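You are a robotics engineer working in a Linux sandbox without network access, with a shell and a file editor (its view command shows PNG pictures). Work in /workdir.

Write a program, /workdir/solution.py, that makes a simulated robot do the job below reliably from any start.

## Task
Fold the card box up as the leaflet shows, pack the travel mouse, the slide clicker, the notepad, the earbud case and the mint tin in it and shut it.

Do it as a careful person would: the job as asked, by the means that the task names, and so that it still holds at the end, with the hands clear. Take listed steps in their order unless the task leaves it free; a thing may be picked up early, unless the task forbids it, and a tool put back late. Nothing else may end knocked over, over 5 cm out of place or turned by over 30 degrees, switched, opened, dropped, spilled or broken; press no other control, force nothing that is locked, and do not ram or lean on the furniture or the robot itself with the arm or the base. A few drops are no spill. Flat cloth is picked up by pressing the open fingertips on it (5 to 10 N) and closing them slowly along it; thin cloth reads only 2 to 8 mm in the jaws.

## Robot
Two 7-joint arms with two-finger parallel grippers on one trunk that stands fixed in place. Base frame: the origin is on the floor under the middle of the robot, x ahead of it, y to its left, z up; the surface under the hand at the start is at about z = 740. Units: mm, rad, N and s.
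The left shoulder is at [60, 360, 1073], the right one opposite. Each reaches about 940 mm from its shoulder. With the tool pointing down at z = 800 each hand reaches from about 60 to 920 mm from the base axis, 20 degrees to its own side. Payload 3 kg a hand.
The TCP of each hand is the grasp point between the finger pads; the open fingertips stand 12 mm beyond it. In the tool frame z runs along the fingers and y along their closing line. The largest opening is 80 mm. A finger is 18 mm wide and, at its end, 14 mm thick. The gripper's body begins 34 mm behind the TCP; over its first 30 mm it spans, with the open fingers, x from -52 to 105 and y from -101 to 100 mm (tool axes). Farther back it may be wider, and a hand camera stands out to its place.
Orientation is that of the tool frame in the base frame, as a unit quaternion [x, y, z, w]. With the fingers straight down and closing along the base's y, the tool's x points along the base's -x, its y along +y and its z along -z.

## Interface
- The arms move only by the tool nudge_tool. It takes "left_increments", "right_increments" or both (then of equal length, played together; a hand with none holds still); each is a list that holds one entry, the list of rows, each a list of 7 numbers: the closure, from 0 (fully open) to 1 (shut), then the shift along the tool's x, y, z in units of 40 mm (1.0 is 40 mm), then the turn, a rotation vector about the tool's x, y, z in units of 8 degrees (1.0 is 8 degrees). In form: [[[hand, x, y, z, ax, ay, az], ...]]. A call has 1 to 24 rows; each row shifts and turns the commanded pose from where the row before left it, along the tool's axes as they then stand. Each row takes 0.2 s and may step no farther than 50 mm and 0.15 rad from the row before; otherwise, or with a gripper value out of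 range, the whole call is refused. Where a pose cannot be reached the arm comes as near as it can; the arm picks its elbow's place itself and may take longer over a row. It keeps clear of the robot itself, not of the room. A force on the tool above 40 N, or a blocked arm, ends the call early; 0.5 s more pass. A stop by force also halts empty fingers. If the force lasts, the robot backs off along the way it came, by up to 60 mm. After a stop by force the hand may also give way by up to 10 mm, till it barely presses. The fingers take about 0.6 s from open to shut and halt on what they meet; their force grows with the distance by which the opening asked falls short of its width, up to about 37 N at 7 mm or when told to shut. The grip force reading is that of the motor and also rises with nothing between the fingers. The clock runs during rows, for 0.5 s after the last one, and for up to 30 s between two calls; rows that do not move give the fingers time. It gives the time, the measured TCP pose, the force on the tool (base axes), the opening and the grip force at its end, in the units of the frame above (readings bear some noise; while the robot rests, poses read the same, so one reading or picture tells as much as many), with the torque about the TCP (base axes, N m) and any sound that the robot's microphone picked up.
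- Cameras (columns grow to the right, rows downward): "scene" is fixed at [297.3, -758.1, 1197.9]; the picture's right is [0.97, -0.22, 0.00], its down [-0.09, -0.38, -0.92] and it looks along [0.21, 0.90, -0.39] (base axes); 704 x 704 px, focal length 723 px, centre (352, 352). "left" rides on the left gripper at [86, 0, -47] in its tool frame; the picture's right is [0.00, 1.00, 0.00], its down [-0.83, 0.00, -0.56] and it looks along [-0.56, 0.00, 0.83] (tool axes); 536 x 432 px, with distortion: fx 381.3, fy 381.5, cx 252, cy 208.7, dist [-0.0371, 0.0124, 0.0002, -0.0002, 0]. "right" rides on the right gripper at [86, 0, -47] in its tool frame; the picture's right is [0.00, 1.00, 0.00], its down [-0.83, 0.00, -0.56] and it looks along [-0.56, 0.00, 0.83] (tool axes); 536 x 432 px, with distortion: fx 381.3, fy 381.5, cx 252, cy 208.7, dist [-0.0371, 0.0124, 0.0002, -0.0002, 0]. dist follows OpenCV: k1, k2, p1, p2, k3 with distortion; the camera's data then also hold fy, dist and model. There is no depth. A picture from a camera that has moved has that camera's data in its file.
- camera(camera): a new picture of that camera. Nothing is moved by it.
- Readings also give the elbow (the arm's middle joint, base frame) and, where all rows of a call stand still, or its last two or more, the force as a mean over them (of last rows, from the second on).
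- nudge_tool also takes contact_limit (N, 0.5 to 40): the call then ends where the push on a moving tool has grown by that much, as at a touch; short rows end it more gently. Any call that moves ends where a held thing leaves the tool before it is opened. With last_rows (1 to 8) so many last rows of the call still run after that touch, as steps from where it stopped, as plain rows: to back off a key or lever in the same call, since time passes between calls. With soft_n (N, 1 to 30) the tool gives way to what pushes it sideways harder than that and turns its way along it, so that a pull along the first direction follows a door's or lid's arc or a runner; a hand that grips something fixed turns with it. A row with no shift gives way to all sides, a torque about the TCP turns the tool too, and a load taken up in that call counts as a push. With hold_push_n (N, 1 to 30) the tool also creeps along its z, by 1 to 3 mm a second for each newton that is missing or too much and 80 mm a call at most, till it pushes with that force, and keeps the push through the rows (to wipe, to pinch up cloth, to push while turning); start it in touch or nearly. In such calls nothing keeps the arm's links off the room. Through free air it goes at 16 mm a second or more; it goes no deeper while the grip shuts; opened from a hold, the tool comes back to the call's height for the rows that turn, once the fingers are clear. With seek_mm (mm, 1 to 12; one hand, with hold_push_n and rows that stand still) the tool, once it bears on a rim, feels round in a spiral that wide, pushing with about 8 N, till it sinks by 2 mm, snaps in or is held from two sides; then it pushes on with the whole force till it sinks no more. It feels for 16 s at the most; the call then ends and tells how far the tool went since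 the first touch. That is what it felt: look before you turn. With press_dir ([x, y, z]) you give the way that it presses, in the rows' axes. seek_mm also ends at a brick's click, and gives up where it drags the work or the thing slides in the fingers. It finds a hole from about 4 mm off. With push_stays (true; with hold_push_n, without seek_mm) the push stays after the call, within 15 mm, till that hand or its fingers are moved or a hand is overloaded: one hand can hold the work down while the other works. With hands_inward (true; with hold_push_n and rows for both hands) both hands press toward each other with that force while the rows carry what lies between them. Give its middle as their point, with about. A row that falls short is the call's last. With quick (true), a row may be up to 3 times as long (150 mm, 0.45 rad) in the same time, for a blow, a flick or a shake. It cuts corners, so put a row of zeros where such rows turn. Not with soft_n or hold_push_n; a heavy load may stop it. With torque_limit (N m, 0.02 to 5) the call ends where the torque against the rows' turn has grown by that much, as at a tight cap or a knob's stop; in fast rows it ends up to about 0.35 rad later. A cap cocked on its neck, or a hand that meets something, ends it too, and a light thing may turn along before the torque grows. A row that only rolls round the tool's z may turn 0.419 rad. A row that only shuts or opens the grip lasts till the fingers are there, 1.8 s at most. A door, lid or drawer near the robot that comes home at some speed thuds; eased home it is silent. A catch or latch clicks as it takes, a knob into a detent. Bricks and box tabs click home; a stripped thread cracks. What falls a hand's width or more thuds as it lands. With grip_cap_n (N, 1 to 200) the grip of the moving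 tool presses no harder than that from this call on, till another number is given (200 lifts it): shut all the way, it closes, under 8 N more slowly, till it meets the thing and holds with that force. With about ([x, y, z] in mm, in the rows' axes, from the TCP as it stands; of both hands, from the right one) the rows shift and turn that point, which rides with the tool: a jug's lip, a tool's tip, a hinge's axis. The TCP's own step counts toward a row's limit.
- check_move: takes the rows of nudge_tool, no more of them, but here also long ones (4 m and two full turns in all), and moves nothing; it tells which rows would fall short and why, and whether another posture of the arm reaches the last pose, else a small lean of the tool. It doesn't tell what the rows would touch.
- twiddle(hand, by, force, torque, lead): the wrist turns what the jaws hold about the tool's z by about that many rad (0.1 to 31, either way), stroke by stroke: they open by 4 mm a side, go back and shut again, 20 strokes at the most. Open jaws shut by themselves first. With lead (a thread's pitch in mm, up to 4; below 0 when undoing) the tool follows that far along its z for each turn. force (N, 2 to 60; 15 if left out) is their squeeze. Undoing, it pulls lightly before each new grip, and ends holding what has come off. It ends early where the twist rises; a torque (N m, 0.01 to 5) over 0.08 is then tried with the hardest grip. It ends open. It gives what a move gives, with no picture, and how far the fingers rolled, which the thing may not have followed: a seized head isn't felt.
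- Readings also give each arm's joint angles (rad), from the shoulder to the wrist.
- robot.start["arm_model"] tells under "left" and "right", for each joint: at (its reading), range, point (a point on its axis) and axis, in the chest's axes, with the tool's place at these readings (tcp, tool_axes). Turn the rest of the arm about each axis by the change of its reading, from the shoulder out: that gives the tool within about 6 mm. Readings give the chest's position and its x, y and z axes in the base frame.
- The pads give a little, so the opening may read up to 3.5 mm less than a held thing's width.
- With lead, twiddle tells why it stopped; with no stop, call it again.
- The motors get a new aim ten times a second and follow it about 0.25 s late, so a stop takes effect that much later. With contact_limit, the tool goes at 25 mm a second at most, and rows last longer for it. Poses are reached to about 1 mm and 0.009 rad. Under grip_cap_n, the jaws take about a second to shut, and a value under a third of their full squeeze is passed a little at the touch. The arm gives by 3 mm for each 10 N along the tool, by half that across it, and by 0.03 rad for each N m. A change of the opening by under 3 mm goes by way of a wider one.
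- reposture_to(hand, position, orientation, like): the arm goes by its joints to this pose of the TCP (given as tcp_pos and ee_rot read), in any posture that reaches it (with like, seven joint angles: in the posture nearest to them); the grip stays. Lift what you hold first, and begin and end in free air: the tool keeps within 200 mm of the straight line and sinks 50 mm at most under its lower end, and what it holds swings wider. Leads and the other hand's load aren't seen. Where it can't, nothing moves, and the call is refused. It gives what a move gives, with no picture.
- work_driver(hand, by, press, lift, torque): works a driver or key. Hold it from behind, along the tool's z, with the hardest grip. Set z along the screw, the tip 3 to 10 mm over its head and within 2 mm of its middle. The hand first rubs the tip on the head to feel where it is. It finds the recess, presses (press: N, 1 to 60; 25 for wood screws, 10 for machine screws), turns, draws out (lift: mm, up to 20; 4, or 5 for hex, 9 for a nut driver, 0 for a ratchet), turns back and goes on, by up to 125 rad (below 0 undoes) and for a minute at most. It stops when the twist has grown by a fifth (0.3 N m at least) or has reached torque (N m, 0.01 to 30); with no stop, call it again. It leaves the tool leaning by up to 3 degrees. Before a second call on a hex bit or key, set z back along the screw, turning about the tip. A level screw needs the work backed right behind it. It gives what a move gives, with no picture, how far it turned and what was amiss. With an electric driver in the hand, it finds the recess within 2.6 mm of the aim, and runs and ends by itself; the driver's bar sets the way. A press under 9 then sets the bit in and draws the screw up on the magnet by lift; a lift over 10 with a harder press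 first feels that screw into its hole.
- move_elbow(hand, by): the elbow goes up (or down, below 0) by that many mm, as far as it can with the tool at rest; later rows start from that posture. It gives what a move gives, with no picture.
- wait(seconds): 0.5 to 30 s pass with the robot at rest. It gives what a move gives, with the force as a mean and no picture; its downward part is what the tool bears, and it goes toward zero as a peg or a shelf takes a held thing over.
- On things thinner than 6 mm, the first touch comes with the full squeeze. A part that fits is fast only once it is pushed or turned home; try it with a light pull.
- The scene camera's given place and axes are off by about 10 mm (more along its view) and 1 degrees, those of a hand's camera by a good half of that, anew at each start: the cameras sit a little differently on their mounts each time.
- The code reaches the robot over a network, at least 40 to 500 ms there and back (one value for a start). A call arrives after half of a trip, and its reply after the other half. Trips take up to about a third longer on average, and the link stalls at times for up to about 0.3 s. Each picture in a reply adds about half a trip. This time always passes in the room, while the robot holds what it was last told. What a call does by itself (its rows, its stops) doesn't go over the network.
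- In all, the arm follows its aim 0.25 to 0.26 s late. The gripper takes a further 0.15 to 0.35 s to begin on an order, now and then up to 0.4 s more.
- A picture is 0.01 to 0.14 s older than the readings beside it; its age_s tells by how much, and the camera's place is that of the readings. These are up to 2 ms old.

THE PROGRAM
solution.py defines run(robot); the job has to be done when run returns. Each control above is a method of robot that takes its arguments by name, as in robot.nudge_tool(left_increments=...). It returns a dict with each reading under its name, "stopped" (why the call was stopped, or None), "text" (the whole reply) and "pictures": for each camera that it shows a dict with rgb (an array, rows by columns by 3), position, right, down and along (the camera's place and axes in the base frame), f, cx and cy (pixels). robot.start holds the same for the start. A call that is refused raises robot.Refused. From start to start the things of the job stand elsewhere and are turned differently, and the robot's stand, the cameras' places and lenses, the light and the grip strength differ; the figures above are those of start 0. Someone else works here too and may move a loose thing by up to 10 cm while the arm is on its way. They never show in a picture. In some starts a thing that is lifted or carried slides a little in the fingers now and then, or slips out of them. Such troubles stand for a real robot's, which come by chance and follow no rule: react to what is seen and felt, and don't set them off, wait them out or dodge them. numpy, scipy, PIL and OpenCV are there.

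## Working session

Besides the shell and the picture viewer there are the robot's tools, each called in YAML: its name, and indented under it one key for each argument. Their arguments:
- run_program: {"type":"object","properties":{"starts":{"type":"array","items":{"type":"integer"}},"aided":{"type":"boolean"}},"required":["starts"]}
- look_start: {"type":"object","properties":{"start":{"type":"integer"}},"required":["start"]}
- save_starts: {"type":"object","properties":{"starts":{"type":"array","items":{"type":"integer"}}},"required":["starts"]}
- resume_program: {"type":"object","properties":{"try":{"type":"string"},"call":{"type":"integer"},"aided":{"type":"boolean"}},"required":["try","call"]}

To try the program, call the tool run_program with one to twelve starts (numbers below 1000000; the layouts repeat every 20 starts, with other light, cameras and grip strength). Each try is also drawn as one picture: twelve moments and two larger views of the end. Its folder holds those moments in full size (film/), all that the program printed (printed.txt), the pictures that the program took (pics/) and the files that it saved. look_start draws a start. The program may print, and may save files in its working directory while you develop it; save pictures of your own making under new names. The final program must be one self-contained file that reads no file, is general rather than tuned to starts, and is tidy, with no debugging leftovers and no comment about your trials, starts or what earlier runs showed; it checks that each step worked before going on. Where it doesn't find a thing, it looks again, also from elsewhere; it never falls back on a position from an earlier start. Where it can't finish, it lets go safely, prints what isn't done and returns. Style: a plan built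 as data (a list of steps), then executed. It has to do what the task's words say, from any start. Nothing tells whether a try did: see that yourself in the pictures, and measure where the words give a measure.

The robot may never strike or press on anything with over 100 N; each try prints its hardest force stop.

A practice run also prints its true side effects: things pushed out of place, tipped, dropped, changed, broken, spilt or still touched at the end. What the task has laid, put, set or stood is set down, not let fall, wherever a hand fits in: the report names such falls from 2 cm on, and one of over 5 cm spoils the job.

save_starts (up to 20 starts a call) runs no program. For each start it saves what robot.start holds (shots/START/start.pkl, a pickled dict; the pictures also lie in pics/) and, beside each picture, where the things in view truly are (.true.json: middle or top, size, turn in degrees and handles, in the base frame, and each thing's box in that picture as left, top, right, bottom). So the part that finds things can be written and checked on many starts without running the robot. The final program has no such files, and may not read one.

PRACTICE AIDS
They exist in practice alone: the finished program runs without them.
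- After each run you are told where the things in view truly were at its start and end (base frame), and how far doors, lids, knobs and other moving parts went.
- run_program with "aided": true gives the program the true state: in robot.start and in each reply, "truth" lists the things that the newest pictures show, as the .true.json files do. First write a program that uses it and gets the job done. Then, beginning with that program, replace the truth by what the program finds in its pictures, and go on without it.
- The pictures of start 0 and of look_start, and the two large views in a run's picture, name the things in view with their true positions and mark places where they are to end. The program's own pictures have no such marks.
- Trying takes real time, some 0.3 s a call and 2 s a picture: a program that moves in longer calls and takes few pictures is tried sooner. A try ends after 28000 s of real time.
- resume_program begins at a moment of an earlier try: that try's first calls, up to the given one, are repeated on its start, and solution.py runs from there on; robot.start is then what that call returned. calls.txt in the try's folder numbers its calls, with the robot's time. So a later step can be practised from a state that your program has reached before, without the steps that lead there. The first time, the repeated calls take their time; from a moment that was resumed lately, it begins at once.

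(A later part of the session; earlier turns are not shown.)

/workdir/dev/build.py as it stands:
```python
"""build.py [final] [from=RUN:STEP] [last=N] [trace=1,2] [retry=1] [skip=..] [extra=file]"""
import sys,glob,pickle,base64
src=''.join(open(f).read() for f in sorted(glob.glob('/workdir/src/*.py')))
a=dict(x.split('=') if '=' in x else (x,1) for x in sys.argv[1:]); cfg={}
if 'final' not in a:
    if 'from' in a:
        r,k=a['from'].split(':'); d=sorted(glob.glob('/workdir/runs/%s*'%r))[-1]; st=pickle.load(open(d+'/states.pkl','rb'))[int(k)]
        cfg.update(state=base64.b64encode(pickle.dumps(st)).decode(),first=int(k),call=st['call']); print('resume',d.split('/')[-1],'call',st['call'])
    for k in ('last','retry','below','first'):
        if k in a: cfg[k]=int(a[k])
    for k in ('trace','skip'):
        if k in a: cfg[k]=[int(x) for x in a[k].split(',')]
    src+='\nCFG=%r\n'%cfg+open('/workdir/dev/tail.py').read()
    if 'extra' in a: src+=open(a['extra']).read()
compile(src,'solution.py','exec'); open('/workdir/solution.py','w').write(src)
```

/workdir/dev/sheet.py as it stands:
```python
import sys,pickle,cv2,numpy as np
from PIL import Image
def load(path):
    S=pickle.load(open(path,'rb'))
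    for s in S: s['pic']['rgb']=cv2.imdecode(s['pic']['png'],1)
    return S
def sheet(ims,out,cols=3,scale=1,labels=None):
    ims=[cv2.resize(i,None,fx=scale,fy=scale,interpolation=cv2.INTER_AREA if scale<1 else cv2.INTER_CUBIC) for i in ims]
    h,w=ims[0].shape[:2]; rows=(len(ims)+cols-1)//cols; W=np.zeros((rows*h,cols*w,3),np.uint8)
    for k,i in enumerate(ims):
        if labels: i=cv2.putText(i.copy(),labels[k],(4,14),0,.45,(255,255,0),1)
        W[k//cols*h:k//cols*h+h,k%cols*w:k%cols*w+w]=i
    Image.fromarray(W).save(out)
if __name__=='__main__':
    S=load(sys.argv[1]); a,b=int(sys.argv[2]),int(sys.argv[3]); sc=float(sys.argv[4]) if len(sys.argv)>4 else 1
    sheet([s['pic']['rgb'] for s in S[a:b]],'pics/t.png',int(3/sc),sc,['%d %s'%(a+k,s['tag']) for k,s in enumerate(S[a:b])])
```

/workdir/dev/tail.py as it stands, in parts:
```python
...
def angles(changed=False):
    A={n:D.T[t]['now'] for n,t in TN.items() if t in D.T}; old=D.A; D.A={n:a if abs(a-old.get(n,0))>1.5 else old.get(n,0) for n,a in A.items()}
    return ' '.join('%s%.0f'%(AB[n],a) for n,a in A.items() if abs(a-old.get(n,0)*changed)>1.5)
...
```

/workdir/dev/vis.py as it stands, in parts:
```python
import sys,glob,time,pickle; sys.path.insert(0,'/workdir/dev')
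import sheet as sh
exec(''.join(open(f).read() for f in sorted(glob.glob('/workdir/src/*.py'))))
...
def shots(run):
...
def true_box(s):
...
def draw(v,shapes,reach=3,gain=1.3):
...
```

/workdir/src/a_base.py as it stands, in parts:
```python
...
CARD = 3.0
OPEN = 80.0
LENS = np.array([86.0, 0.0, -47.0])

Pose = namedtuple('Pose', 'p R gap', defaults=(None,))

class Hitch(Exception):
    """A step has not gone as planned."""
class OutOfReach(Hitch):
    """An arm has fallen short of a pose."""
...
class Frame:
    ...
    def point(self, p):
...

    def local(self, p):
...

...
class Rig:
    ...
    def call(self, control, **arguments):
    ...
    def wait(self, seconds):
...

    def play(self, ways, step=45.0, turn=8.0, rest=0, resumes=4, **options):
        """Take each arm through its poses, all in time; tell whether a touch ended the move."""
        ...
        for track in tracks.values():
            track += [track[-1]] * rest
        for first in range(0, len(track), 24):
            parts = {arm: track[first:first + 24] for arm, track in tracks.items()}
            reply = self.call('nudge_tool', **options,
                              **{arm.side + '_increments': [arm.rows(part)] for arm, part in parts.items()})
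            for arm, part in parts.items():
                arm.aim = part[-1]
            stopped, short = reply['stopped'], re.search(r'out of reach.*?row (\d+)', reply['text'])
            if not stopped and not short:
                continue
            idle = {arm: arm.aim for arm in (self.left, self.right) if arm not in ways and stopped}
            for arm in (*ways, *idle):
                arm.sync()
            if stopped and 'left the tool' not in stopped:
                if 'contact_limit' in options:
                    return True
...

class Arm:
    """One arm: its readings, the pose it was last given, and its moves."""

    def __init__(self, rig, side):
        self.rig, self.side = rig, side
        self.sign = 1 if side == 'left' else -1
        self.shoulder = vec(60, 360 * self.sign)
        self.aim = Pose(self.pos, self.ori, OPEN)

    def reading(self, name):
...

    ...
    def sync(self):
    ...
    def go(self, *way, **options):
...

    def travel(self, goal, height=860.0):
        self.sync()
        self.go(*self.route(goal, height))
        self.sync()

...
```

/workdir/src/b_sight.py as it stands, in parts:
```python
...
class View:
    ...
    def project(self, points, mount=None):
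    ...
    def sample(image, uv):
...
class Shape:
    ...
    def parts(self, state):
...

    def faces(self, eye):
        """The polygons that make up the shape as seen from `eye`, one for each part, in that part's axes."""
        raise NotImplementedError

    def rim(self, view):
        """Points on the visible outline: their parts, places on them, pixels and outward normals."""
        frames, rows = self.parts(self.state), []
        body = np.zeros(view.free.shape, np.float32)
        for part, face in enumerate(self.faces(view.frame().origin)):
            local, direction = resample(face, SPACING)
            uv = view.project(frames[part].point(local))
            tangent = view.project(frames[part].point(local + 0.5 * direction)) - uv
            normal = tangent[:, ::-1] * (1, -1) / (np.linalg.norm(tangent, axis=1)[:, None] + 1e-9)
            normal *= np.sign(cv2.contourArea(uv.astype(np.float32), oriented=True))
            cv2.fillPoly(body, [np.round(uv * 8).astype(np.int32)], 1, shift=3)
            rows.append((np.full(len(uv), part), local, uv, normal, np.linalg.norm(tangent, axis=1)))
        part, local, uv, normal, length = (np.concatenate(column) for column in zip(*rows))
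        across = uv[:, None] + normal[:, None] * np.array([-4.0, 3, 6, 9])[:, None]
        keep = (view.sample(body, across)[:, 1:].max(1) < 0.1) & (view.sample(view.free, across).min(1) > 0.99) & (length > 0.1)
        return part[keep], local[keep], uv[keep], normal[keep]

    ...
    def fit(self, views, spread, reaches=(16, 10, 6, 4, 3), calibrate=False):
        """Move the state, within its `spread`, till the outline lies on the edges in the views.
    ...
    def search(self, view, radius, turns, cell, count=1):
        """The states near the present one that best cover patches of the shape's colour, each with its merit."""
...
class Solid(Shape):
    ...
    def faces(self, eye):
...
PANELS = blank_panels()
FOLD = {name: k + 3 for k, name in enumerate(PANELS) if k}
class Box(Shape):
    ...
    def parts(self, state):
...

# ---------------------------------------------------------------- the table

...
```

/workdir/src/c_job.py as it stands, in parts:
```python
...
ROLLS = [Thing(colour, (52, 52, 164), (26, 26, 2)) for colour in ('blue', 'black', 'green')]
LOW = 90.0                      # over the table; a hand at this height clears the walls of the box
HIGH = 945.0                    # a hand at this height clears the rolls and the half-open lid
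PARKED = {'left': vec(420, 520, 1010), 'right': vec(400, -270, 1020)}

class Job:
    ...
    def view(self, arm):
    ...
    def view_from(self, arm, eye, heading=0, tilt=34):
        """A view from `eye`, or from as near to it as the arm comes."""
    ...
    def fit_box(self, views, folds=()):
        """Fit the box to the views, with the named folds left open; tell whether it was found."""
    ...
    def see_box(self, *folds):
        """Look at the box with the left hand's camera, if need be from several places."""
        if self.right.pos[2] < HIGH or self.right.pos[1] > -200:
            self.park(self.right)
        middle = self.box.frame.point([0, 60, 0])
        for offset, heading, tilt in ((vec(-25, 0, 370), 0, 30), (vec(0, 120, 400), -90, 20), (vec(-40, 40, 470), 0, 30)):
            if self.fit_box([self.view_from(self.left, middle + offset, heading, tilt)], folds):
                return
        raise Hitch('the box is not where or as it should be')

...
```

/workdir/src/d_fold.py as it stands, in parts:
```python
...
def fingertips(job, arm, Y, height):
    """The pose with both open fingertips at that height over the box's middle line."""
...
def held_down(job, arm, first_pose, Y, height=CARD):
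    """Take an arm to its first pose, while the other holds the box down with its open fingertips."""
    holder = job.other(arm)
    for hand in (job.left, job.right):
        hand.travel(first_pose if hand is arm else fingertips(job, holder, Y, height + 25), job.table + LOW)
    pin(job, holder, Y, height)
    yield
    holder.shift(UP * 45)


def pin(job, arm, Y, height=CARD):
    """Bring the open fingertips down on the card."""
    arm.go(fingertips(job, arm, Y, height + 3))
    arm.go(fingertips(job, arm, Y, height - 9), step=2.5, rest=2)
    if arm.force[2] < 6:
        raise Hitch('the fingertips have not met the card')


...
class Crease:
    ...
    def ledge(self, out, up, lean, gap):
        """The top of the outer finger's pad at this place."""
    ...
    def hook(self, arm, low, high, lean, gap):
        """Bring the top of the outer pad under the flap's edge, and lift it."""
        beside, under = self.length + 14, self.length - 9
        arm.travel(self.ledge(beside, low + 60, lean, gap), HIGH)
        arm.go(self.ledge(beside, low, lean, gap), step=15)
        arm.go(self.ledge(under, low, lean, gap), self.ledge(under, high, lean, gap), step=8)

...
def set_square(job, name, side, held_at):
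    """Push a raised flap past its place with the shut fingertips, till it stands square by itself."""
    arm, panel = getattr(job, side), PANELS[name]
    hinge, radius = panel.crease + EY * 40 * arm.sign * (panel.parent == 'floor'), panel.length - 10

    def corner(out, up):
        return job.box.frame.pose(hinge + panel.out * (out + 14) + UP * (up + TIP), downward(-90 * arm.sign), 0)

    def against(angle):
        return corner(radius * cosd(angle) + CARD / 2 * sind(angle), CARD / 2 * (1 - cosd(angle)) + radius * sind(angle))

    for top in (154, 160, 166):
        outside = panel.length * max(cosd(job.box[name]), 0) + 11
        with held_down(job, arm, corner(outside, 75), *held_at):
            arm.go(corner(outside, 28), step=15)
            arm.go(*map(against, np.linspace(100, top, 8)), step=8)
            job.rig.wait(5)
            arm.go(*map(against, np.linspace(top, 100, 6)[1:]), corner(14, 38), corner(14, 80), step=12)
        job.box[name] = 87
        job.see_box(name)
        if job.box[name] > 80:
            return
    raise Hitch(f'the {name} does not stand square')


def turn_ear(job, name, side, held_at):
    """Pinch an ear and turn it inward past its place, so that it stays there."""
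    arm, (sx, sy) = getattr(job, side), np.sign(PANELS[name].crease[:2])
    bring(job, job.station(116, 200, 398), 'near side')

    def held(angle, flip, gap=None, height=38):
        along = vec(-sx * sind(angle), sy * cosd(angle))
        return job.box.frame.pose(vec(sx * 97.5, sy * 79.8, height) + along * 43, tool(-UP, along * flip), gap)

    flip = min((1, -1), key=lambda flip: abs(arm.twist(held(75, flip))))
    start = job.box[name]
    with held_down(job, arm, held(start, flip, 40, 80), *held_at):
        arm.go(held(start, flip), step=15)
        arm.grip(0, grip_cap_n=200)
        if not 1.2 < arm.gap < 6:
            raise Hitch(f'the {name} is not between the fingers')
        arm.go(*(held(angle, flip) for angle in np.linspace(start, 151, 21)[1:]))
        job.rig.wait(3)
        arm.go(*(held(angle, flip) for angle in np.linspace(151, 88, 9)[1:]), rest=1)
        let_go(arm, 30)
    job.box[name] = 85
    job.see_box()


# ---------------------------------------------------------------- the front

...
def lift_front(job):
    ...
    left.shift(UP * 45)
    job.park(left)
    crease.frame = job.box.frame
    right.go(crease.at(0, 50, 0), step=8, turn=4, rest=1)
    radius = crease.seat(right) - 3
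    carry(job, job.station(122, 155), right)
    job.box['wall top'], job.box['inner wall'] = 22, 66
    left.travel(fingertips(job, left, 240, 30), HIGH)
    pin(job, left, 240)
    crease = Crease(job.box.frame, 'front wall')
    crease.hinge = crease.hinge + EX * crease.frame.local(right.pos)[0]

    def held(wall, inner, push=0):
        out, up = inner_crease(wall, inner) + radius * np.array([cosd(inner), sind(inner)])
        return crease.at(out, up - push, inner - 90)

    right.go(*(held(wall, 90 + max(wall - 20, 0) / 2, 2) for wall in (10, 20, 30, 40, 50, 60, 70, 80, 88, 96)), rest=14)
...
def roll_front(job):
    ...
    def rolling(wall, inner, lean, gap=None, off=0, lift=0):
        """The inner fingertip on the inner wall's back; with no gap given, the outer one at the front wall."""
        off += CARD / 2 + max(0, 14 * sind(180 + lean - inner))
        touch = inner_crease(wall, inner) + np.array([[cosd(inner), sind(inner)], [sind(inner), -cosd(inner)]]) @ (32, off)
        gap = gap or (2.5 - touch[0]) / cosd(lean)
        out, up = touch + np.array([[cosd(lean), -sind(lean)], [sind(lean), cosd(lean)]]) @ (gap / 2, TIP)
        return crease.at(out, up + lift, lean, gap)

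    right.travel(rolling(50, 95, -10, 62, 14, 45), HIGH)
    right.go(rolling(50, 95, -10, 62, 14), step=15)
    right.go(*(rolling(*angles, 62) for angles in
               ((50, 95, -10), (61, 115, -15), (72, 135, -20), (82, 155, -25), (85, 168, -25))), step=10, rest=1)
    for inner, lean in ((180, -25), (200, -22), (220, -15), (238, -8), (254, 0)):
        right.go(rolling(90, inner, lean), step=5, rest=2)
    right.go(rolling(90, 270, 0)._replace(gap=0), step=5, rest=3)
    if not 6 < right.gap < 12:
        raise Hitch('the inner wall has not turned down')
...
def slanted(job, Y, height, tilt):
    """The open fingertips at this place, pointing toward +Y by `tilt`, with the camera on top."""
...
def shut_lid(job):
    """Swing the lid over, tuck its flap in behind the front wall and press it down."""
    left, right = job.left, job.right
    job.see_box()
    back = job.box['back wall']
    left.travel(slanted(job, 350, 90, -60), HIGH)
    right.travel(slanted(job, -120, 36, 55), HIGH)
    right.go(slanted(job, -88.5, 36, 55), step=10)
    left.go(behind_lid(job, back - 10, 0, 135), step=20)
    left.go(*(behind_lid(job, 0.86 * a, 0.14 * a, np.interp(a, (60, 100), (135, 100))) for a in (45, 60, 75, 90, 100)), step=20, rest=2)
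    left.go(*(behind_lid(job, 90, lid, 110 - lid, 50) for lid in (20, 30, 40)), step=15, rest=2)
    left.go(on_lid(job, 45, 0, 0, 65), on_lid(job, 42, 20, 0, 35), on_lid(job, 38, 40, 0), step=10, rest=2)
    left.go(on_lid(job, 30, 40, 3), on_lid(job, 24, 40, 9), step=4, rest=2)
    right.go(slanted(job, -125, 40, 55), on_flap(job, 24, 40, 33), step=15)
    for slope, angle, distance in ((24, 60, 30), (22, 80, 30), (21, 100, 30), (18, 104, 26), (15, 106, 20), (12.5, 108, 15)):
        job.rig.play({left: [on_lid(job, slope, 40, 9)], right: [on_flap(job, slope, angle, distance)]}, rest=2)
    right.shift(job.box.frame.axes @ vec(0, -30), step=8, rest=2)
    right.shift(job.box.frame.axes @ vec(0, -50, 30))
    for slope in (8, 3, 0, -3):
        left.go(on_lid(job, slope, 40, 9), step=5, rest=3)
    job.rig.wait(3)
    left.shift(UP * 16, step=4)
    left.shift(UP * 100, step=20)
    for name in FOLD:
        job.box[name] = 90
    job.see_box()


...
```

View /workdir/pics/t.png

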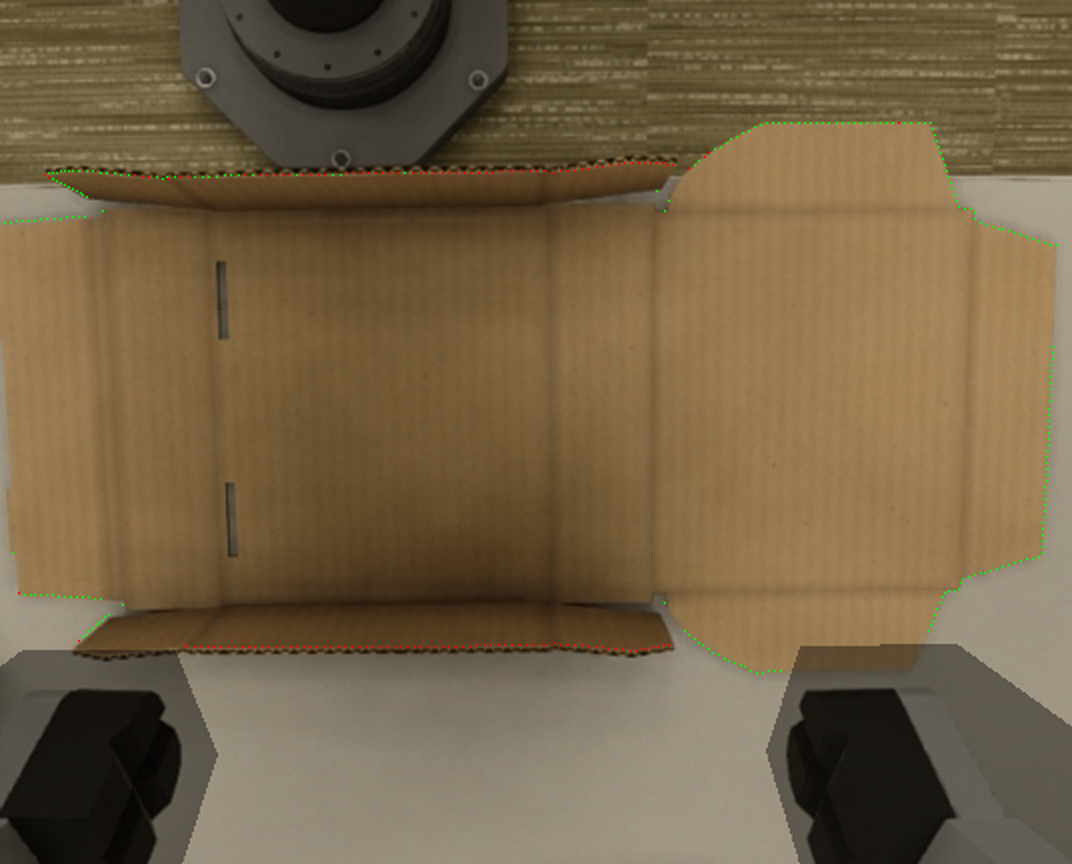

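resume_program:
  try: "054_start10"
  call: 118
  aided: true

```text
start 10: the program ran to its end; ended at 453 s after 76 calls; force stops 1, the hardest at 40 N; side effects: desk box inner is still touched; desk box left back ear is still touched; picture: runs/055_start10/film.png
truly, at the start (base frame, mm): card box middle [549.0, 168.0, 741.0], turned 8.0 degrees; travel mouse middle [509.0, -123.0, 754.0], turned 71.0 degrees; card box inside top [548.0, 170.0, 743.0], turned 8.0 degrees; slide clicker middle [582.0, -250.0, 749.0], turned 136.0 degrees; notepad middle [680.0, -200.0, 750.0], turned -14.0 degrees; earbud case middle [647.0, -71.0, 751.0], turned 41.0 degrees; mint tin middle [770.0, -204.0, 749.0], turned 34.0 degrees; blue bag roll middle [505.0, -375.0, 822.0], turned -90.0 degrees; black bag roll middle [600.0, -375.0, 822.0], turned -90.0 degrees; green bag roll middle [695.0, -375.0, 822.0], turned -90.0 degrees; rod middle [600.0, -463.0, 760.0], turned -90.0 degrees; card box right side middle [668.0, 185.0, 741.0], turned to 0.0 degrees (shut 90.0, open 0.0); card box back wall middle [533.0, 273.0, 741.0], turned to -0.0 degrees (shut 90.0, open 0.0); card box front wall middle [564.0, 63.0, 741.0], turned to -0.0 degrees (shut 90.0, open 0.0); card box right back ear middle [653.0, 290.0, 741.0], turned to 0.0 degrees (shut 90.0, open 0.0); card box right front ear middle [684.0, 79.0, 741.0], turned to -0.0 degrees (shut 90.0, open 0.0)
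truly, at the end (base frame, mm): card box middle [511.0, 161.0, 742.0], turned 0.0 degrees; travel mouse middle [509.0, -123.0, 754.0], turned 71.0 degrees; card box inside top [511.0, 163.0, 743.0], turned 0.0 degrees; earbud case middle [647.0, -71.0, 751.0], turned 41.0 degrees; mint tin middle [770.0, -204.0, 749.0], turned 34.0 degrees; card box inner wall middle [511.0, 0.0, 741.0], turned to 0.1 degrees (shut 90.0, open 0.0); card box left back ear middle [410.0, 267.0, 766.0], turned to -7.3 degrees (shut 90.0, open 0.0); card box wall top middle [511.0, 27.0, 742.0], turned to -0.1 degrees (shut 90.0, open 0.0); card box front wall middle [511.0, 55.0, 742.0], turned to 0.0 degrees (shut 90.0, open 0.0); card box left lid wing middle [399.0, 371.0, 742.0], turned to 0.3 degrees (shut 90.0, open 0.0); card box back wall middle [510.0, 268.0, 742.0], turned to -0.0 degrees (shut 90.0, open 0.0); card box right front ear middle [581.0, 81.0, 768.0], turned to 84.9 degrees (shut 90.0, open 0.0); card box left front ear middle [444.0, 81.0, 766.0], turned to 85.4 degrees (shut 90.0, open 0.0); card box left side middle [414.0, 161.0, 766.0], turned to 89.4 degrees (shut 90.0, open 0.0); card box lid middle [510.0, 369.0, 742.0], turned to 0.0 degrees (shut 90.0, open 0.0); card box right back ear middle [582.0, 242.0, 768.0], turned to 85.0 degrees (shut 90.0, open 0.0)
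truly, parts that move: card box right side turns from 90 (shut) to 0 (open) degrees: 0 at the start, 0 to 147.2 on the way, 85.6 at the end; card box back wall turns from 90 (shut) to 0 (open) degrees: -0 at the start, -1.2 to 0.1 on the way, -0 at the end; card box front wall turns from 90 (shut) to 0 (open) degrees: -0 at the start, -0 to 0.5 on the way, 0 at the end; card box right back ear turns from 90 (shut) to 0 (open) degrees: 0 at the start, -25.6 to 148.3 on the way, 85 at the end; card box right front ear turns from 90 (shut) to 0 (open) degrees: -0 at the start, -25.2 to 148.3 on the way, 84.9 at the end; card box left back ear turns from 90 (shut) to 0 (open) degrees: -0 at the start, -7.3 to -0 on the way, -7.3 at the end; card box left side turns from 90 (shut) to 0 (open) degrees: 49.5 at the start, 49.5 to 146.2 on the way, 89.4 at the end; card box lid turns from 90 (shut) to 0 (open) degrees: 0.2 at the start, -0 to 1.1 on the way, 0 at the end
4 set the far side square call 118 t=263
    . 120 held_down:816 box -1,1,2,0,0 ns84 nfe-6 nbe-7 fs50 L(123,39,88 F0,-1,-0 g0) R(2,-165,40 F-0,-0,0 g80)
    . 121 pin:824 box -1,1,2,0,0  L(123,39,88 F-1,0,0 g0) R(-2,-165,19 F-0,-0,0 g80)
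    . 122 pin:825 box -0,1,2,0,0  L(123,39,88 F-0,-0,0 g0) R(-1,-165,15 F-6,-6,22 g80)
    . 123 set_square:1019 box -1,2,1,0,0 fs32 L(126,40,41 F2,1,3 g0) R(-1,-165,15 F-7,-4,22 g80)
    . 124 set_square:1020 box -0,2,2,0,0 fs38 L(75,41,30 F-0,0,-0 g0) R(-1,-165,15 F-6,-4,21 g80)
    . 127 held_down:819 box -1,1,2,0,0  L(125,41,91 F0,-0,-0 g0) R(-0,-165,49 F1,-0,-1 g80)
  see#0  0.88 moved [-0.2  1.1  0.3] err [ 0.9  0.1 -0. ] fs=35 |  (fs38)
    . 132 held_down:816 box -1,-0,2,0,0  L(161,41,88 F0,-0,0 g0) R(-1,-165,40 F-0,1,1 g80)
    . 133 pin:824 box -1,-0,2,0,0  L(161,41,88 F-0,-0,1 g0) R(0,-166,19 F-0,0,-1 g80)
    . 134 pin:825 box 0,1,2,0,0  L(161,41,88 F0,-0,-1 g0) R(1,-165,15 F-3,-3,18 g80)
    . 135 set_square:1019 box 0,1,2,0,0  L(160,39,40 F-0,0,0 g0) R(1,-165,15 F-4,-5,18 g80)
    . 136 set_square:1020 box -2,2,1,0,0 fs140 ffe-5 fbe-5 L(78,40,38 F3,3,19 g0) R(1,-164,15 F-3,-2,17 g80)
  see#1  0.79 moved [-1.2  0.8  0.3] err [ 0.7 -0.1  0.3] fs=82 | fs85 ffe-9 fbe-9 (fs85)
5 turn the far back ear in call 142 t=328
  see#2  0.85 moved [ 1.7  1.1 -0.3] err [ 0.3 -0.   0. ] | fbe85
6 turn the far front ear in call 157 t=362
  see#3  0.89 moved [ 1.1 -1.1  0.2] err [ 0.5 -0.1  0.2] | ffe85
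7 turn the near front ear in call 172 t=398
  see#4  0.91 moved [-0.6 -0.7 -0.3] err [ 0.9 -0.8 -0.1] | nfe85
8 turn the near back ear in call 188 t=438
   ! 194 turn_ear:1043 row 1 (right hand): the force on the tool passed its limit at 40
HITCH 194 stopped in row 1 (right hand): the force on the tool passed its limit at 40 N (the readings are from after the stop); the commanded pose is now the measured one [('turn_ear', 1043), ('grip', 213), ('go', 207)]
    . 194  box -1,1,2,0,0 ns89 L(-104,123,38 F1,1,0 g3) R(1,-165,15 F-0,0,2 g80)
end t=453 real 153 table 740.0 ns89 nfe85 nbe-7 fs86 ffe85 fbe85
```

```bash
cd /workdir; sed -i 's/^def _state(job): return dict(\(.*\))$/def _state(job): return pickle.loads(pickle.dumps(dict(\1)))/' dev/tail.py; grep -n "def _state" dev/tail.py | cut -c1-120; cat > dev/x.py <<'E'
def extra(job):
    L,R=job.left,job.right; rig=job.rig
    def st(t): print(t,'R',R.pos,R.force,R.reading('wrist_torque'),R.gap,np.degrees(R.reading('joint angles')),'L',L.force,L.gap,angles(True))
    st('start')
    for k in range(3): rig.wait(1); st('wait')
    for g in (30,20,12,8,5,0):
        r=rig.call('nudge_tool',left_increments=[[[1-g/80,0,0,0,0,0,0]]*3]); st(g)
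        if r['stopped']: print(r['text'][:300]); break
E
python3 dev/build.py from=055:8 last=-1 extra=dev/x.py; sed -n 186,196p runs/055_start10/calls.txt
```

```text
22:def _state(job): return pickle.loads(pickle.dumps(dict(job=_dump({k:v for k,v in job.__dict__.items() if k not in ('r
resume 055_start10 call 188
186 434.6 s nudge_tool
187 438.5 s nudge_tool
188 438.7 s camera
189 443.0 s nudge_tool
190 447.3 s nudge_tool
191 448.2 s nudge_tool
192 450.4 s nudge_tool
193 451.7 s nudge_tool
194 453.1 s nudge_tool
```

resume_program:
  try: "055_start10"
  call: 193
  aided: true

```text
start 10: the program ran to its end; ended at 468 s after 9 calls; force stops 0; side effects: desk box inner is still touched; desk box left back ear is still touched; picture: runs/056_start10/film.png
truly, at the start (base frame, mm): card box middle [549.0, 168.0, 741.0], turned 8.0 degrees; travel mouse middle [509.0, -123.0, 754.0], turned 71.0 degrees; card box inside top [548.0, 170.0, 743.0], turned 8.0 degrees; slide clicker middle [582.0, -250.0, 749.0], turned 136.0 degrees; notepad middle [680.0, -200.0, 750.0], turned -14.0 degrees; earbud case middle [647.0, -71.0, 751.0], turned 41.0 degrees; mint tin middle [770.0, -204.0, 749.0], turned 34.0 degrees; blue bag roll middle [505.0, -375.0, 822.0], turned -90.0 degrees; black bag roll middle [600.0, -375.0, 822.0], turned -90.0 degrees; green bag roll middle [695.0, -375.0, 822.0], turned -90.0 degrees; rod middle [600.0, -463.0, 760.0], turned -90.0 degrees; card box right side middle [668.0, 185.0, 741.0], turned to 0.0 degrees (shut 90.0, open 0.0); card box back wall middle [533.0, 273.0, 741.0], turned to -0.0 degrees (shut 90.0, open 0.0); card box front wall middle [564.0, 63.0, 741.0], turned to -0.0 degrees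 (shut 90.0, open 0.0); card box right back ear middle [653.0, 290.0, 741.0], turned to 0.0 degrees (shut 90.0, open 0.0); card box right front ear middle [684.0, 79.0, 741.0], turned to -0.0 degrees (shut 90.0, open 0.0)
truly, at the end (base frame, mm): card box middle [512.0, 161.0, 742.0], turned 0.0 degrees; travel mouse middle [509.0, -123.0, 754.0], turned 71.0 degrees; card box inside top [512.0, 163.0, 743.0], turned 0.0 degrees; earbud case middle [647.0, -71.0, 751.0], turned 41.0 degrees; mint tin middle [770.0, -204.0, 749.0], turned 34.0 degrees; card box inner wall middle [512.0, 0.0, 741.0], turned to 0.3 degrees (shut 90.0, open 0.0); card box left back ear middle [411.0, 267.0, 766.0], turned to -7.7 degrees (shut 90.0, open 0.0); card box wall top middle [512.0, 27.0, 741.0], turned to -0.2 degrees (shut 90.0, open 0.0); card box front wall middle [512.0, 55.0, 742.0], turned to 0.0 degrees (shut 90.0, open 0.0); card box left lid wing middle [400.0, 371.0, 742.0], turned to 0.3 degrees (shut 90.0, open 0.0); card box left front ear middle [444.0, 81.0, 767.0], turned to 85.3 degrees (shut 90.0, open 0.0); card box right front ear middle [581.0, 81.0, 768.0], turned to 84.9 degrees (shut 90.0, open 0.0); card box back wall middle [511.0, 268.0, 742.0], turned to -0.4 degrees (shut 90.0, open 0.0); card box left side middle [415.0, 161.0, 766.0], turned to 89.0 degrees (shut 90.0, open 0.0); card box lid middle [511.0, 369.0, 742.0], turned to 0.3 degrees (shut 90.0, open 0.0); card box right back ear middle [582.0, 242.0, 768.0], turned to 85.0 degrees (shut 90.0, open 0.0)
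truly, parts that move: card box right side turns from 90 (shut) to 0 (open) degrees: 0 at the start, 0 to 147.2 on the way, 85.6 at the end; card box back wall turns from 90 (shut) to 0 (open) degrees: -0 at the start, -1.2 to 0.1 on the way, -0.4 at the end; card box front wall turns from 90 (shut) to 0 (open) degrees: -0 at the start, -0 to 0.5 on the way, 0 at the end; card box right back ear turns from 90 (shut) to 0 (open) degrees: 0 at the start, -25.6 to 148.3 on the way, 85 at the end; card box right front ear turns from 90 (shut) to 0 (open) degrees: -0 at the start, -25.2 to 148.3 on the way, 84.9 at the end; card box left back ear turns from 90 (shut) to 0 (open) degrees: -6.8 at the start, -7.7 to -6.8 on the way, -7.7 at the end; card box left side turns from 90 (shut) to 0 (open) degrees: 84.2 at the start, 84.2 to 90.2 on the way, 89 at the end; card box lid turns from 90 (shut) to 0 (open) degrees: 0 at the start, 0 to 1.1 on the way, 0.3 at the end
start R [512.1  -5.2 755.1] [-3.7 -3.6 18.9] [-0.1  0.1  0. ] 79.8 [ -3.   47.1  39.2 115.6 -51.6  36.3 -18.6] L [-0.1  1.  -0.5] 39.7 ns85 nfe85 nbe-7 fs86 ffe85 fbe85
wait R [512.1  -5.2 755.1] [-2.9 -4.8 18.5] [-0.   0.1  0. ] 79.8 [ -3.   47.1  39.2 115.6 -51.6  36.3 -18.6] L [-0.4  1.1  0. ] 39.7 
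wait R [512.1  -5.2 755.1] [-2.6 -4.2 18.6] [-0.1  0.1  0. ] 79.8 [ -3.   47.1  39.2 115.6 -51.6  36.3 -18.6] L [-0.7  0.   0.4] 39.7 
wait R [512.1  -5.2 755.1] [-3.  -4.7 18.2] [-0.   0.2  0. ] 79.8 [ -3.   47.2  39.2 115.6 -51.6  36.3 -18.6] L [ 0.2  0.1 -0.6] 39.7 
30 R [512.2  -5.2 755.1] [-3.2 -4.6 18.5] [-0.1  0.1  0. ] 79.8 [ -3.   47.2  39.2 115.6 -51.6  36.3 -18.6] L [-0.1 -0.5 -0.8] 30.1 
20 R [512.2  -5.2 755.1] [-3.6 -4.3 18.1] [-0.   0.1  0. ] 79.8 [ -3.   47.2  39.2 115.6 -51.6  36.3 -18.6] L [ 0.   0.7 -0.7] 20.0 
12 R [512.2  -5.2 755.1] [-3.6 -4.7 18.9] [-0.   0.1  0. ] 79.8 [ -3.   47.2  39.2 115.6 -51.6  36.3 -18.6] L [-0.4  0.3  0.7] 12.3 
8 R [512.2  -5.2 755.1] [-3.2 -3.8 19. ] [-0.1  0.1  0. ] 79.8 [ -3.   47.2  39.2 115.6 -51.6  36.3 -18.6] L [-0.4 -0.8  0.4] 7.9 
5 R [512.2  -5.2 755.1] [-3.1 -3.7 18.3] [-0.   0.2  0. ] 79.8 [ -3.   47.2  39.2 115.6 -51.6  36.3 -18.6] L [ 0.8  0.6 -0.5] 5.7 
0 R [512.2  -5.1 755.1] [-3.2 -3.9 18.6] [-0.   0.1  0.1] 79.8 [ -3.   47.2  39.2 115.6 -51.6  36.3 -18.7] L [1.9 0.1 0.9] 2.7 ns89
end t=467 real 13 table 740.0 ns89 nfe85 nbe-8 fs86 ffe85 fbe85
```

```bash
cd /workdir; python3 - <<'E'
s=open('src/a_base.py').read()
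a=s.index("            stopped, short = reply"); b=s.index("class Arm:")
s=s[:a]+'''            stopped, short = reply['stopped'], re.search(r'out of reach.*?row (\\d+)', reply['text'])
            if not stopped and not short:
                continue
            idle = {arm: arm.aim for arm in (self.left, self.right) if arm not in ways and stopped}
            for arm in (*ways, *idle):
                arm.sync()
            if stopped and 'left the tool' not in stopped and not any(f'{arm.side} hand' in stopped for arm in idle):
                if 'contact_limit' in options:
                    return True
                raise Hitch(stopped)
            row = first + int((re.search(r'row (\\d+)', stopped) if stopped else short).group(1))
            if not resumes or row >= len(track) and not stopped:
                if max(np.linalg.norm(arm.pos - track[-1].p) for arm, track in tracks.items()) > 4:
                    raise OutOfReach('a pose is out of reach')
                return False
            for arm, aim in idle.items():           # a stop takes the push off a hand that holds the work down
                if np.linalg.norm(aim.p - arm.pos) > 3:
                    self.play({arm: [aim]}, 2.5, resumes=0)
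            remainder = {arm: track[min(row, len(track) - 1):] for arm, track in tracks.items()}
            return self.play(remainder, step, turn, 0, resumes - 1, **options)
        return False


'''+s[b:]
open('src/a_base.py','w').write(s)
s=open('src/b_sight.py').read()
a=s.index("    def faces(self, eye):\n        return [np.array([(x, y, CARD"); b=s.index("# ---------------------------------------------------------------- the table")
s=s[:a]+'''    def faces(self, eye):
        """A lying panel is outlined by its near face; a standing one, whose cut edge shows, by its far face."""
        return [np.array([(x, y, CARD * ((frame.local(eye)[2] > CARD / 2) == (abs(frame.axes[2, 2]) > 0.75)))
                          for x, y in panel.outline])
                for frame, panel in zip(self.parts(self.state), PANELS.values())]

    def ear_angle(self, view, name):
        """The angle at which an ear's top edge lies on a dark line, as the cut flutes show."""
        state, merits = self.state.copy(), {}
        top = np.linspace(*PANELS[name].outline[-2:], 16)[:12]
        for angle in range(-20, 130, 2):
            state[FOLD[name]] = angle
            frame = self.parts(state)[list(PANELS).index(name)]
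            line = frame.point(np.c_[top, np.full(len(top), CARD / 2)])
            left, middle, right = (view.sample(view.soft[..., 1], view.project(line + frame.axes[:, 2] * off)) for off in (-4, 0, 4))
            merits[angle] = np.mean(np.minimum(left, right) - middle)
        return max(merits, key=merits.get)


'''+s[b:]
open('src/b_sight.py','w').write(s)
s=open('src/d_fold.py').read()
s=s.replace("def pin(job, arm, Y, height=CARD):","def pin(job, arm, Y, height=CARD, depth=6):").replace("arm.go(fingertips(job, arm, Y, height - 9), step=2.5, rest=2)\n    if arm.force[2] < 6:","arm.go(fingertips(job, arm, Y, height - depth), step=2.5, rest=2)\n    if arm.force[2] < 4:")
s=s.replace("pin(job, left, 240)","pin(job, left, 240, depth=9)")
s=s.replace('''    for top in (154, 160, 166):
''','''    for top in np.array([0, 6, 12]) + (158 if panel.parent == 'floor' else 148):
''').replace("panel.length - 10\n","panel.length - 12\n").replace("job.rig.wait(5)","job.rig.wait(6)").replace("if job.box[name] > 80:","if job.box[name] > 79:")
open('src/d_fold.py','w').write(s)
E
python3 - <<'E'
exec(open('/workdir/dev/vis.py').read())
S=shots('054')[2:]+shots('055'); ims=[]
for s in S:
    b=true_box(s); t=b.state.copy(); sp=np.r_[15,15,5,0,np.full(len(FOLD),2.)]; sp[[FOLD['near side'],FOLD['far side']]]=25
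    f=b.fit([s['v']],sp); print(s['tag'],'%.2f'%f.share,(b.state-t)[[0,1,2,FOLD['near side'],FOLD['far side']]],[(b.ear_angle(s['v'],n),round(t[FOLD[n]])) for n in FOLD if 'ear' in n.split()])
sh.sheet([draw(s['v'],[b])],'/workdir/pics/t.png',1,1.5)
E
```

```text
2/97 l 0.99 [ 0.1 -0.5 -0.1  0.6 -0.2] [(86, -6), (92, -7), (82, 1), (72, 0)]
3/118 l 0.86 [ 1.1 -1.1 -0.3  1.1  0.2] [(-10, -6), (-14, -7), (116, 0), (0, 0)]
4/129 l 0.87 [ 0.1 -0.5  0.1  0.7  0.6] [(-10, -6), (-10, -7), (128, -1), (-2, -1)]
4/140 l 0.86 [ 0.4 -1.1  0.2  0.6  0.7] [(-8, -6), (-12, -7), (88, -2), (-4, -2)]
4/151 l 0.87 [ 0.5 -0.5  0.2  0.7  0.7] [(-8, -6), (-12, -7), (86, -6), (-8, -6)]
4/130 l 0.88 [ 0.9  0.   0.   0.5 -3.5] [(-8, -6), (-12, -7), (112, 0), (94, 0)]
4/142 l 0.86 [ 0.7 -0.1  0.3  0.5  0.7] [(-8, -6), (-10, -7), (86, -9), (-12, -9)]
5/157 l 0.87 [ 0.3 -0.5 -0.   0.7  0.9] [(-10, -6), (-12, -7), (86, -9), (104, 85)]
6/172 l 0.88 [ 0.5 -0.2  0.2  0.5  0.6] [(-10, -6), (-14, -7), (6, 85), (112, 85)]
7/188 l 0.89 [ 0.9 -0.7 -0.1  0.8  0.7] [(-6, 85), (-14, -7), (-10, 85), (114, 85)]
```

View /workdir/pics/t.png

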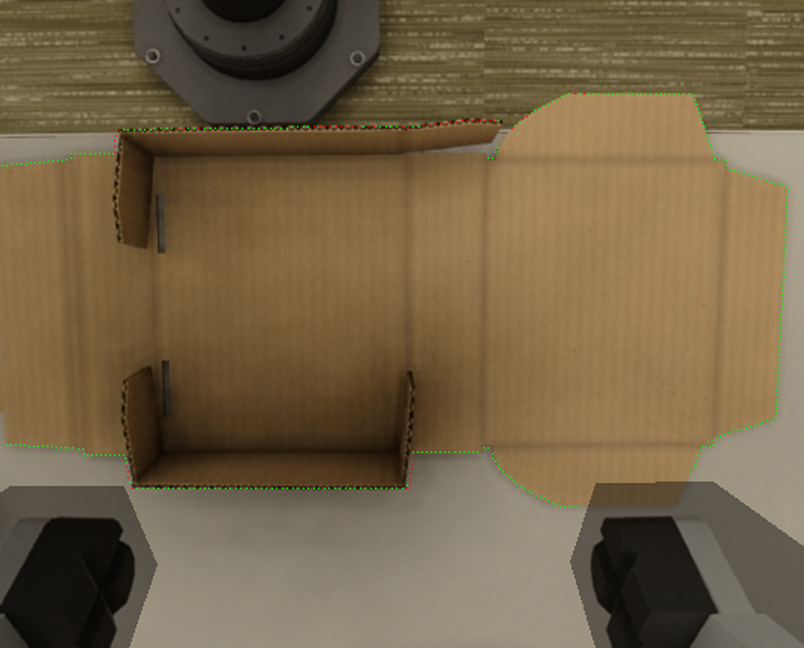

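```bash
cd /workdir; python3 - <<'E'
s=open('src/b_sight.py').read()
a=s.index("    def ear_angle("); b=s.index("# ---------------------------------------------------------------- the table")
s=s[:a]+'''    def ear_angle(self, view, name):
        """The angle at which an ear's top edge lies on a speckled line, as the cut flutes show."""
        green = view.sharp[..., 1]
        speckle = cv2.GaussianBlur(np.abs(np.log(green / cv2.medianBlur(green, 5))), (0, 0), 1.0)
        top = np.c_[np.linspace(*PANELS[name].outline[-2:], 32)[:24], np.full(24, CARD / 2)]
        state, merits = self.state.copy(), {}
        for angle in range(-20, 130, 2):
            state[FOLD[name]] = angle
            frame = self.parts(state)[list(PANELS).index(name)]
            merits[angle] = np.median(view.sample(speckle, view.project(frame.point(top))))
        return max(merits, key=merits.get)


'''+s[b:]
open('src/b_sight.py','w').write(s)
E
python3 - <<'E'
exec(open('/workdir/dev/vis.py').read())
S=shots('054')[5:]+shots('055')[1:]; ims=[]
for s in S:
    b=true_box(s); t=b.state.copy(); sp=np.r_[15,15,5,0,np.full(len(FOLD),2.)]; sp[[FOLD['near side'],FOLD['far side']]]=25
    f=b.fit([s['v']],sp); print(s['tag'],'%.2f'%f.share,[(b.ear_angle(s['v'],n),round(t[FOLD[n]])) for n in FOLD if 'ear' in n.split()])
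E
```

```text
4/140 l 0.86 [(-8, -6), (-10, -7), (-2, -2), (-4, -2)]
4/151 l 0.87 [(-8, -6), (-10, -7), (-6, -6), (-8, -6)]
4/142 l 0.86 [(-10, -6), (-10, -7), (-10, -9), (-12, -9)]
5/157 l 0.87 [(-8, -6), (-10, -7), (-10, -9), (90, 85)]
6/172 l 0.88 [(-8, -6), (-12, -7), (88, 85), (90, 85)]
7/188 l 0.89 [(88, 85), (-10, -7), (88, 85), (90, 85)]
```

```bash
cd /workdir; python3 - <<'E'
s=open('src/c_job.py').read()
s=s.replace('''            if self.fit_box([self.view_from(self.left, middle + offset, heading, tilt)], folds):
                return
''','''            view = self.view_from(self.left, middle + offset, heading, tilt)
            if self.fit_box([view], folds):
                return view
''')
open('src/c_job.py','w').write(s)
s=open('src/d_fold.py').read()
s=s.replace('''    job.box[name] = 85
    job.see_box()
''','''    job.box[name] = 85
    job.box[name] = job.box.ear_angle(job.see_box(), name)
    if job.box[name] < 70:
        raise Hitch(f'the {name} has not stayed in')
''')
open('src/d_fold.py','w').write(s)
E
python3 dev/build.py from=055:8 last=10 trace=9,10 below=100
```

```text
resume 055_start10 call 188
```

resume_program:
  try: "055_start10"
  call: 188
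  aided: true

```text
start 10: the program ran to its end; ended at 502 s after 29 calls; force stops 0; side effects: desk box right side is still touched; picture: runs/057_start10/film.png
truly, at the start (base frame, mm): card box middle [549.0, 168.0, 741.0], turned 8.0 degrees; travel mouse middle [509.0, -123.0, 754.0], turned 71.0 degrees; card box inside top [548.0, 170.0, 743.0], turned 8.0 degrees; slide clicker middle [582.0, -250.0, 749.0], turned 136.0 degrees; notepad middle [680.0, -200.0, 750.0], turned -14.0 degrees; earbud case middle [647.0, -71.0, 751.0], turned 41.0 degrees; mint tin middle [770.0, -204.0, 749.0], turned 34.0 degrees; blue bag roll middle [505.0, -375.0, 822.0], turned -90.0 degrees; black bag roll middle [600.0, -375.0, 822.0], turned -90.0 degrees; green bag roll middle [695.0, -375.0, 822.0], turned -90.0 degrees; rod middle [600.0, -463.0, 760.0], turned -90.0 degrees; card box right side middle [668.0, 185.0, 741.0], turned to 0.0 degrees (shut 90.0, open 0.0); card box back wall middle [533.0, 273.0, 741.0], turned to -0.0 degrees (shut 90.0, open 0.0); card box front wall middle [564.0, 63.0, 741.0], turned to -0.0 degrees (shut 90.0, open 0.0); card box right back ear middle [653.0, 290.0, 741.0], turned to 0.0 degrees (shut 90.0, open 0.0); card box right front ear middle [684.0, 79.0, 741.0], turned to -0.0 degrees (shut 90.0, open 0.0)
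truly, at the end (base frame, mm): card box middle [534.0, 247.0, 779.0], turned 0.0 degrees; travel mouse middle [509.0, -123.0, 754.0], turned 71.0 degrees; card box inside top [534.0, 249.0, 780.0], turned 0.0 degrees; slide clicker middle [582.0, -250.0, 749.0], turned 136.0 degrees; notepad middle [680.0, -200.0, 750.0], turned -14.0 degrees; earbud case middle [647.0, -71.0, 751.0], turned 41.0 degrees; mint tin middle [770.0, -204.0, 749.0], turned 34.0 degrees; card box right side middle [620.0, 247.0, 830.0], turned to 89.8 degrees (shut 90.0, open 0.0); card box right back ear middle [593.0, 327.0, 823.0], turned to 84.9 degrees (shut 90.0, open 0.0); card box right front ear middle [592.0, 166.0, 821.0], turned to 84.9 degrees (shut 90.0, open 0.0); card box back wall middle [534.0, 353.0, 779.0], turned to 0.1 degrees (shut 90.0, open 0.0); card box front wall middle [535.0, 141.0, 778.0], turned to 0.1 degrees (shut 90.0, open 0.0); card box left back ear middle [458.0, 327.0, 784.0], turned to 84.7 degrees (shut 90.0, open 0.0); card box right lid wing middle [640.0, 457.0, 812.0], turned to 0.5 degrees (shut 90.0, open 0.0); card box wall top middle [535.0, 113.0, 778.0], turned to -0.1 degrees (shut 90.0, open 0.0); card box left side middle [433.0, 247.0, 773.0], turned to 85.1 degrees (shut 90.0, open 0.0)
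truly, parts that move: card box right side turns from 90 (shut) to 0 (open) degrees: 0 at the start, 0 to 147.2 on the way, 89.8 at the end; card box back wall turns from 90 (shut) to 0 (open) degrees: -0 at the start, -1.2 to 0.1 on the way, 0.1 at the end; card box front wall turns from 90 (shut) to 0 (open) degrees: -0 at the start, -0.4 to 0.5 on the way, 0.1 at the end; card box right back ear turns from 90 (shut) to 0 (open) degrees: 0 at the start, -25.6 to 148.3 on the way, 84.9 at the end; card box right front ear turns from 90 (shut) to 0 (open) degrees: -0 at the start, -25.2 to 148.3 on the way, 84.9 at the end; card box left back ear turns from 90 (shut) to 0 (open) degrees: -6.8 at the start, -7.1 to 147.9 on the way, 84.7 at the end; card box left side turns from 90 (shut) to 0 (open) degrees: 84.2 at the start, 84.2 to 90.2 on the way, 85.1 at the end; card box lid turns from 90 (shut) to 0 (open) degrees: 0 at the start, 0 to 1.1 on the way, -0 at the end
8 turn the near back ear in call 188 t=439
  see#0  0.91 moved [-1.   1.5  0.4] err [ 0.9 -0.3  0.2] | ns86 nfe85 nbe85 fs86 ffe85 fbe85
9 raise the front wall call 203 t=473
    . 208 hold_wall:870 box -1,0,2,-0,0  L(95,21,89 F0,-0,1 g40)
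    . 209 hold_wall:871 box -1,0,2,-0,0  L(98,27,39 F-1,0,-1 g40)
    . 210 hold_wall:872 box 1,0,1,-0,0 fs90 L(97,27,40 F-0,0,0 g3)
    . 211 carry:854 box 1,1,1,1,0  L(98,28,40 F0,0,-0 g3)
   ! 213 hook:961  (row 7: the arm would meet the other arm; short by 8.0 mm and 0.017 rad)
   ! 214 hook:961  (row 1: the arm would meet the other arm; short by 26.0 mm and 0.035 rad)
   ! 215 hook:961  (row 1: the arm would meet the other arm; short by 27.0 mm and 0.035 rad)
   ! 216 hook:961  (row 1: the arm would meet the other arm; short by 27.0 mm and 0.035 rad)
   ! 217 hook:961  (row 1: the arm would meet the other arm; short by 26.0 mm and 0.035 rad)
HITCH 217 a pose is out of reach [('lift_front', 1089), ('hook', 961), ('travel', 240)]
    . 217  box -6,1,39,0,17  L(76,26,103 F0,0,0 g3)
end t=502 real 60 table 740.0 ns85 nfe85 nbe85 fs90 ffe85 fbe85
```

```bash
cd /workdir; python3 - <<'E'
s=open('src/c_job.py').read()
s=s.replace("LOW = 90.0                      # over the table; a hand at this height clears the walls of the box\nHIGH = 945.0                    # a hand at this height clears the rolls and the half-open lid\n","")
s=s.replace(", HIGH)",")")
open('src/c_job.py','w').write(s)
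s=open('src/a_base.py').read()
s=s.replace("OPEN = 80.0\n","OPEN = 80.0\nLOW = 830.0                     # a hand at this height clears the walls of the box\nHIGH = 945.0                    # and at this one the rolls and the half-open lid\n").replace("def travel(self, goal, height=860.0):","def travel(self, goal, height=HIGH):")
open('src/a_base.py','w').write(s)
s=open('src/d_fold.py').read()
s=s.replace("job.table + LOW","LOW").replace("arm.travel(self.ledge(beside, low + 60, lean, gap), HIGH)","arm.travel(self.ledge(beside, low + 60, lean, gap), LOW)")
s=s.replace("right.travel(rolling(50, 95, -10, 62, 14, 45), HIGH)","right.travel(rolling(50, 95, -10, 62, 14, 45), LOW)").replace("right.travel(slanted(job, -120, 36, 55), HIGH)","right.travel(slanted(job, -120, 36, 55), LOW)").replace(", HIGH)",")")
open('src/d_fold.py','w').write(s)
E
python3 dev/build.py from=057:9 last=10 trace=9,10 below=100
```

```text
resume 057_start10 call 203
```

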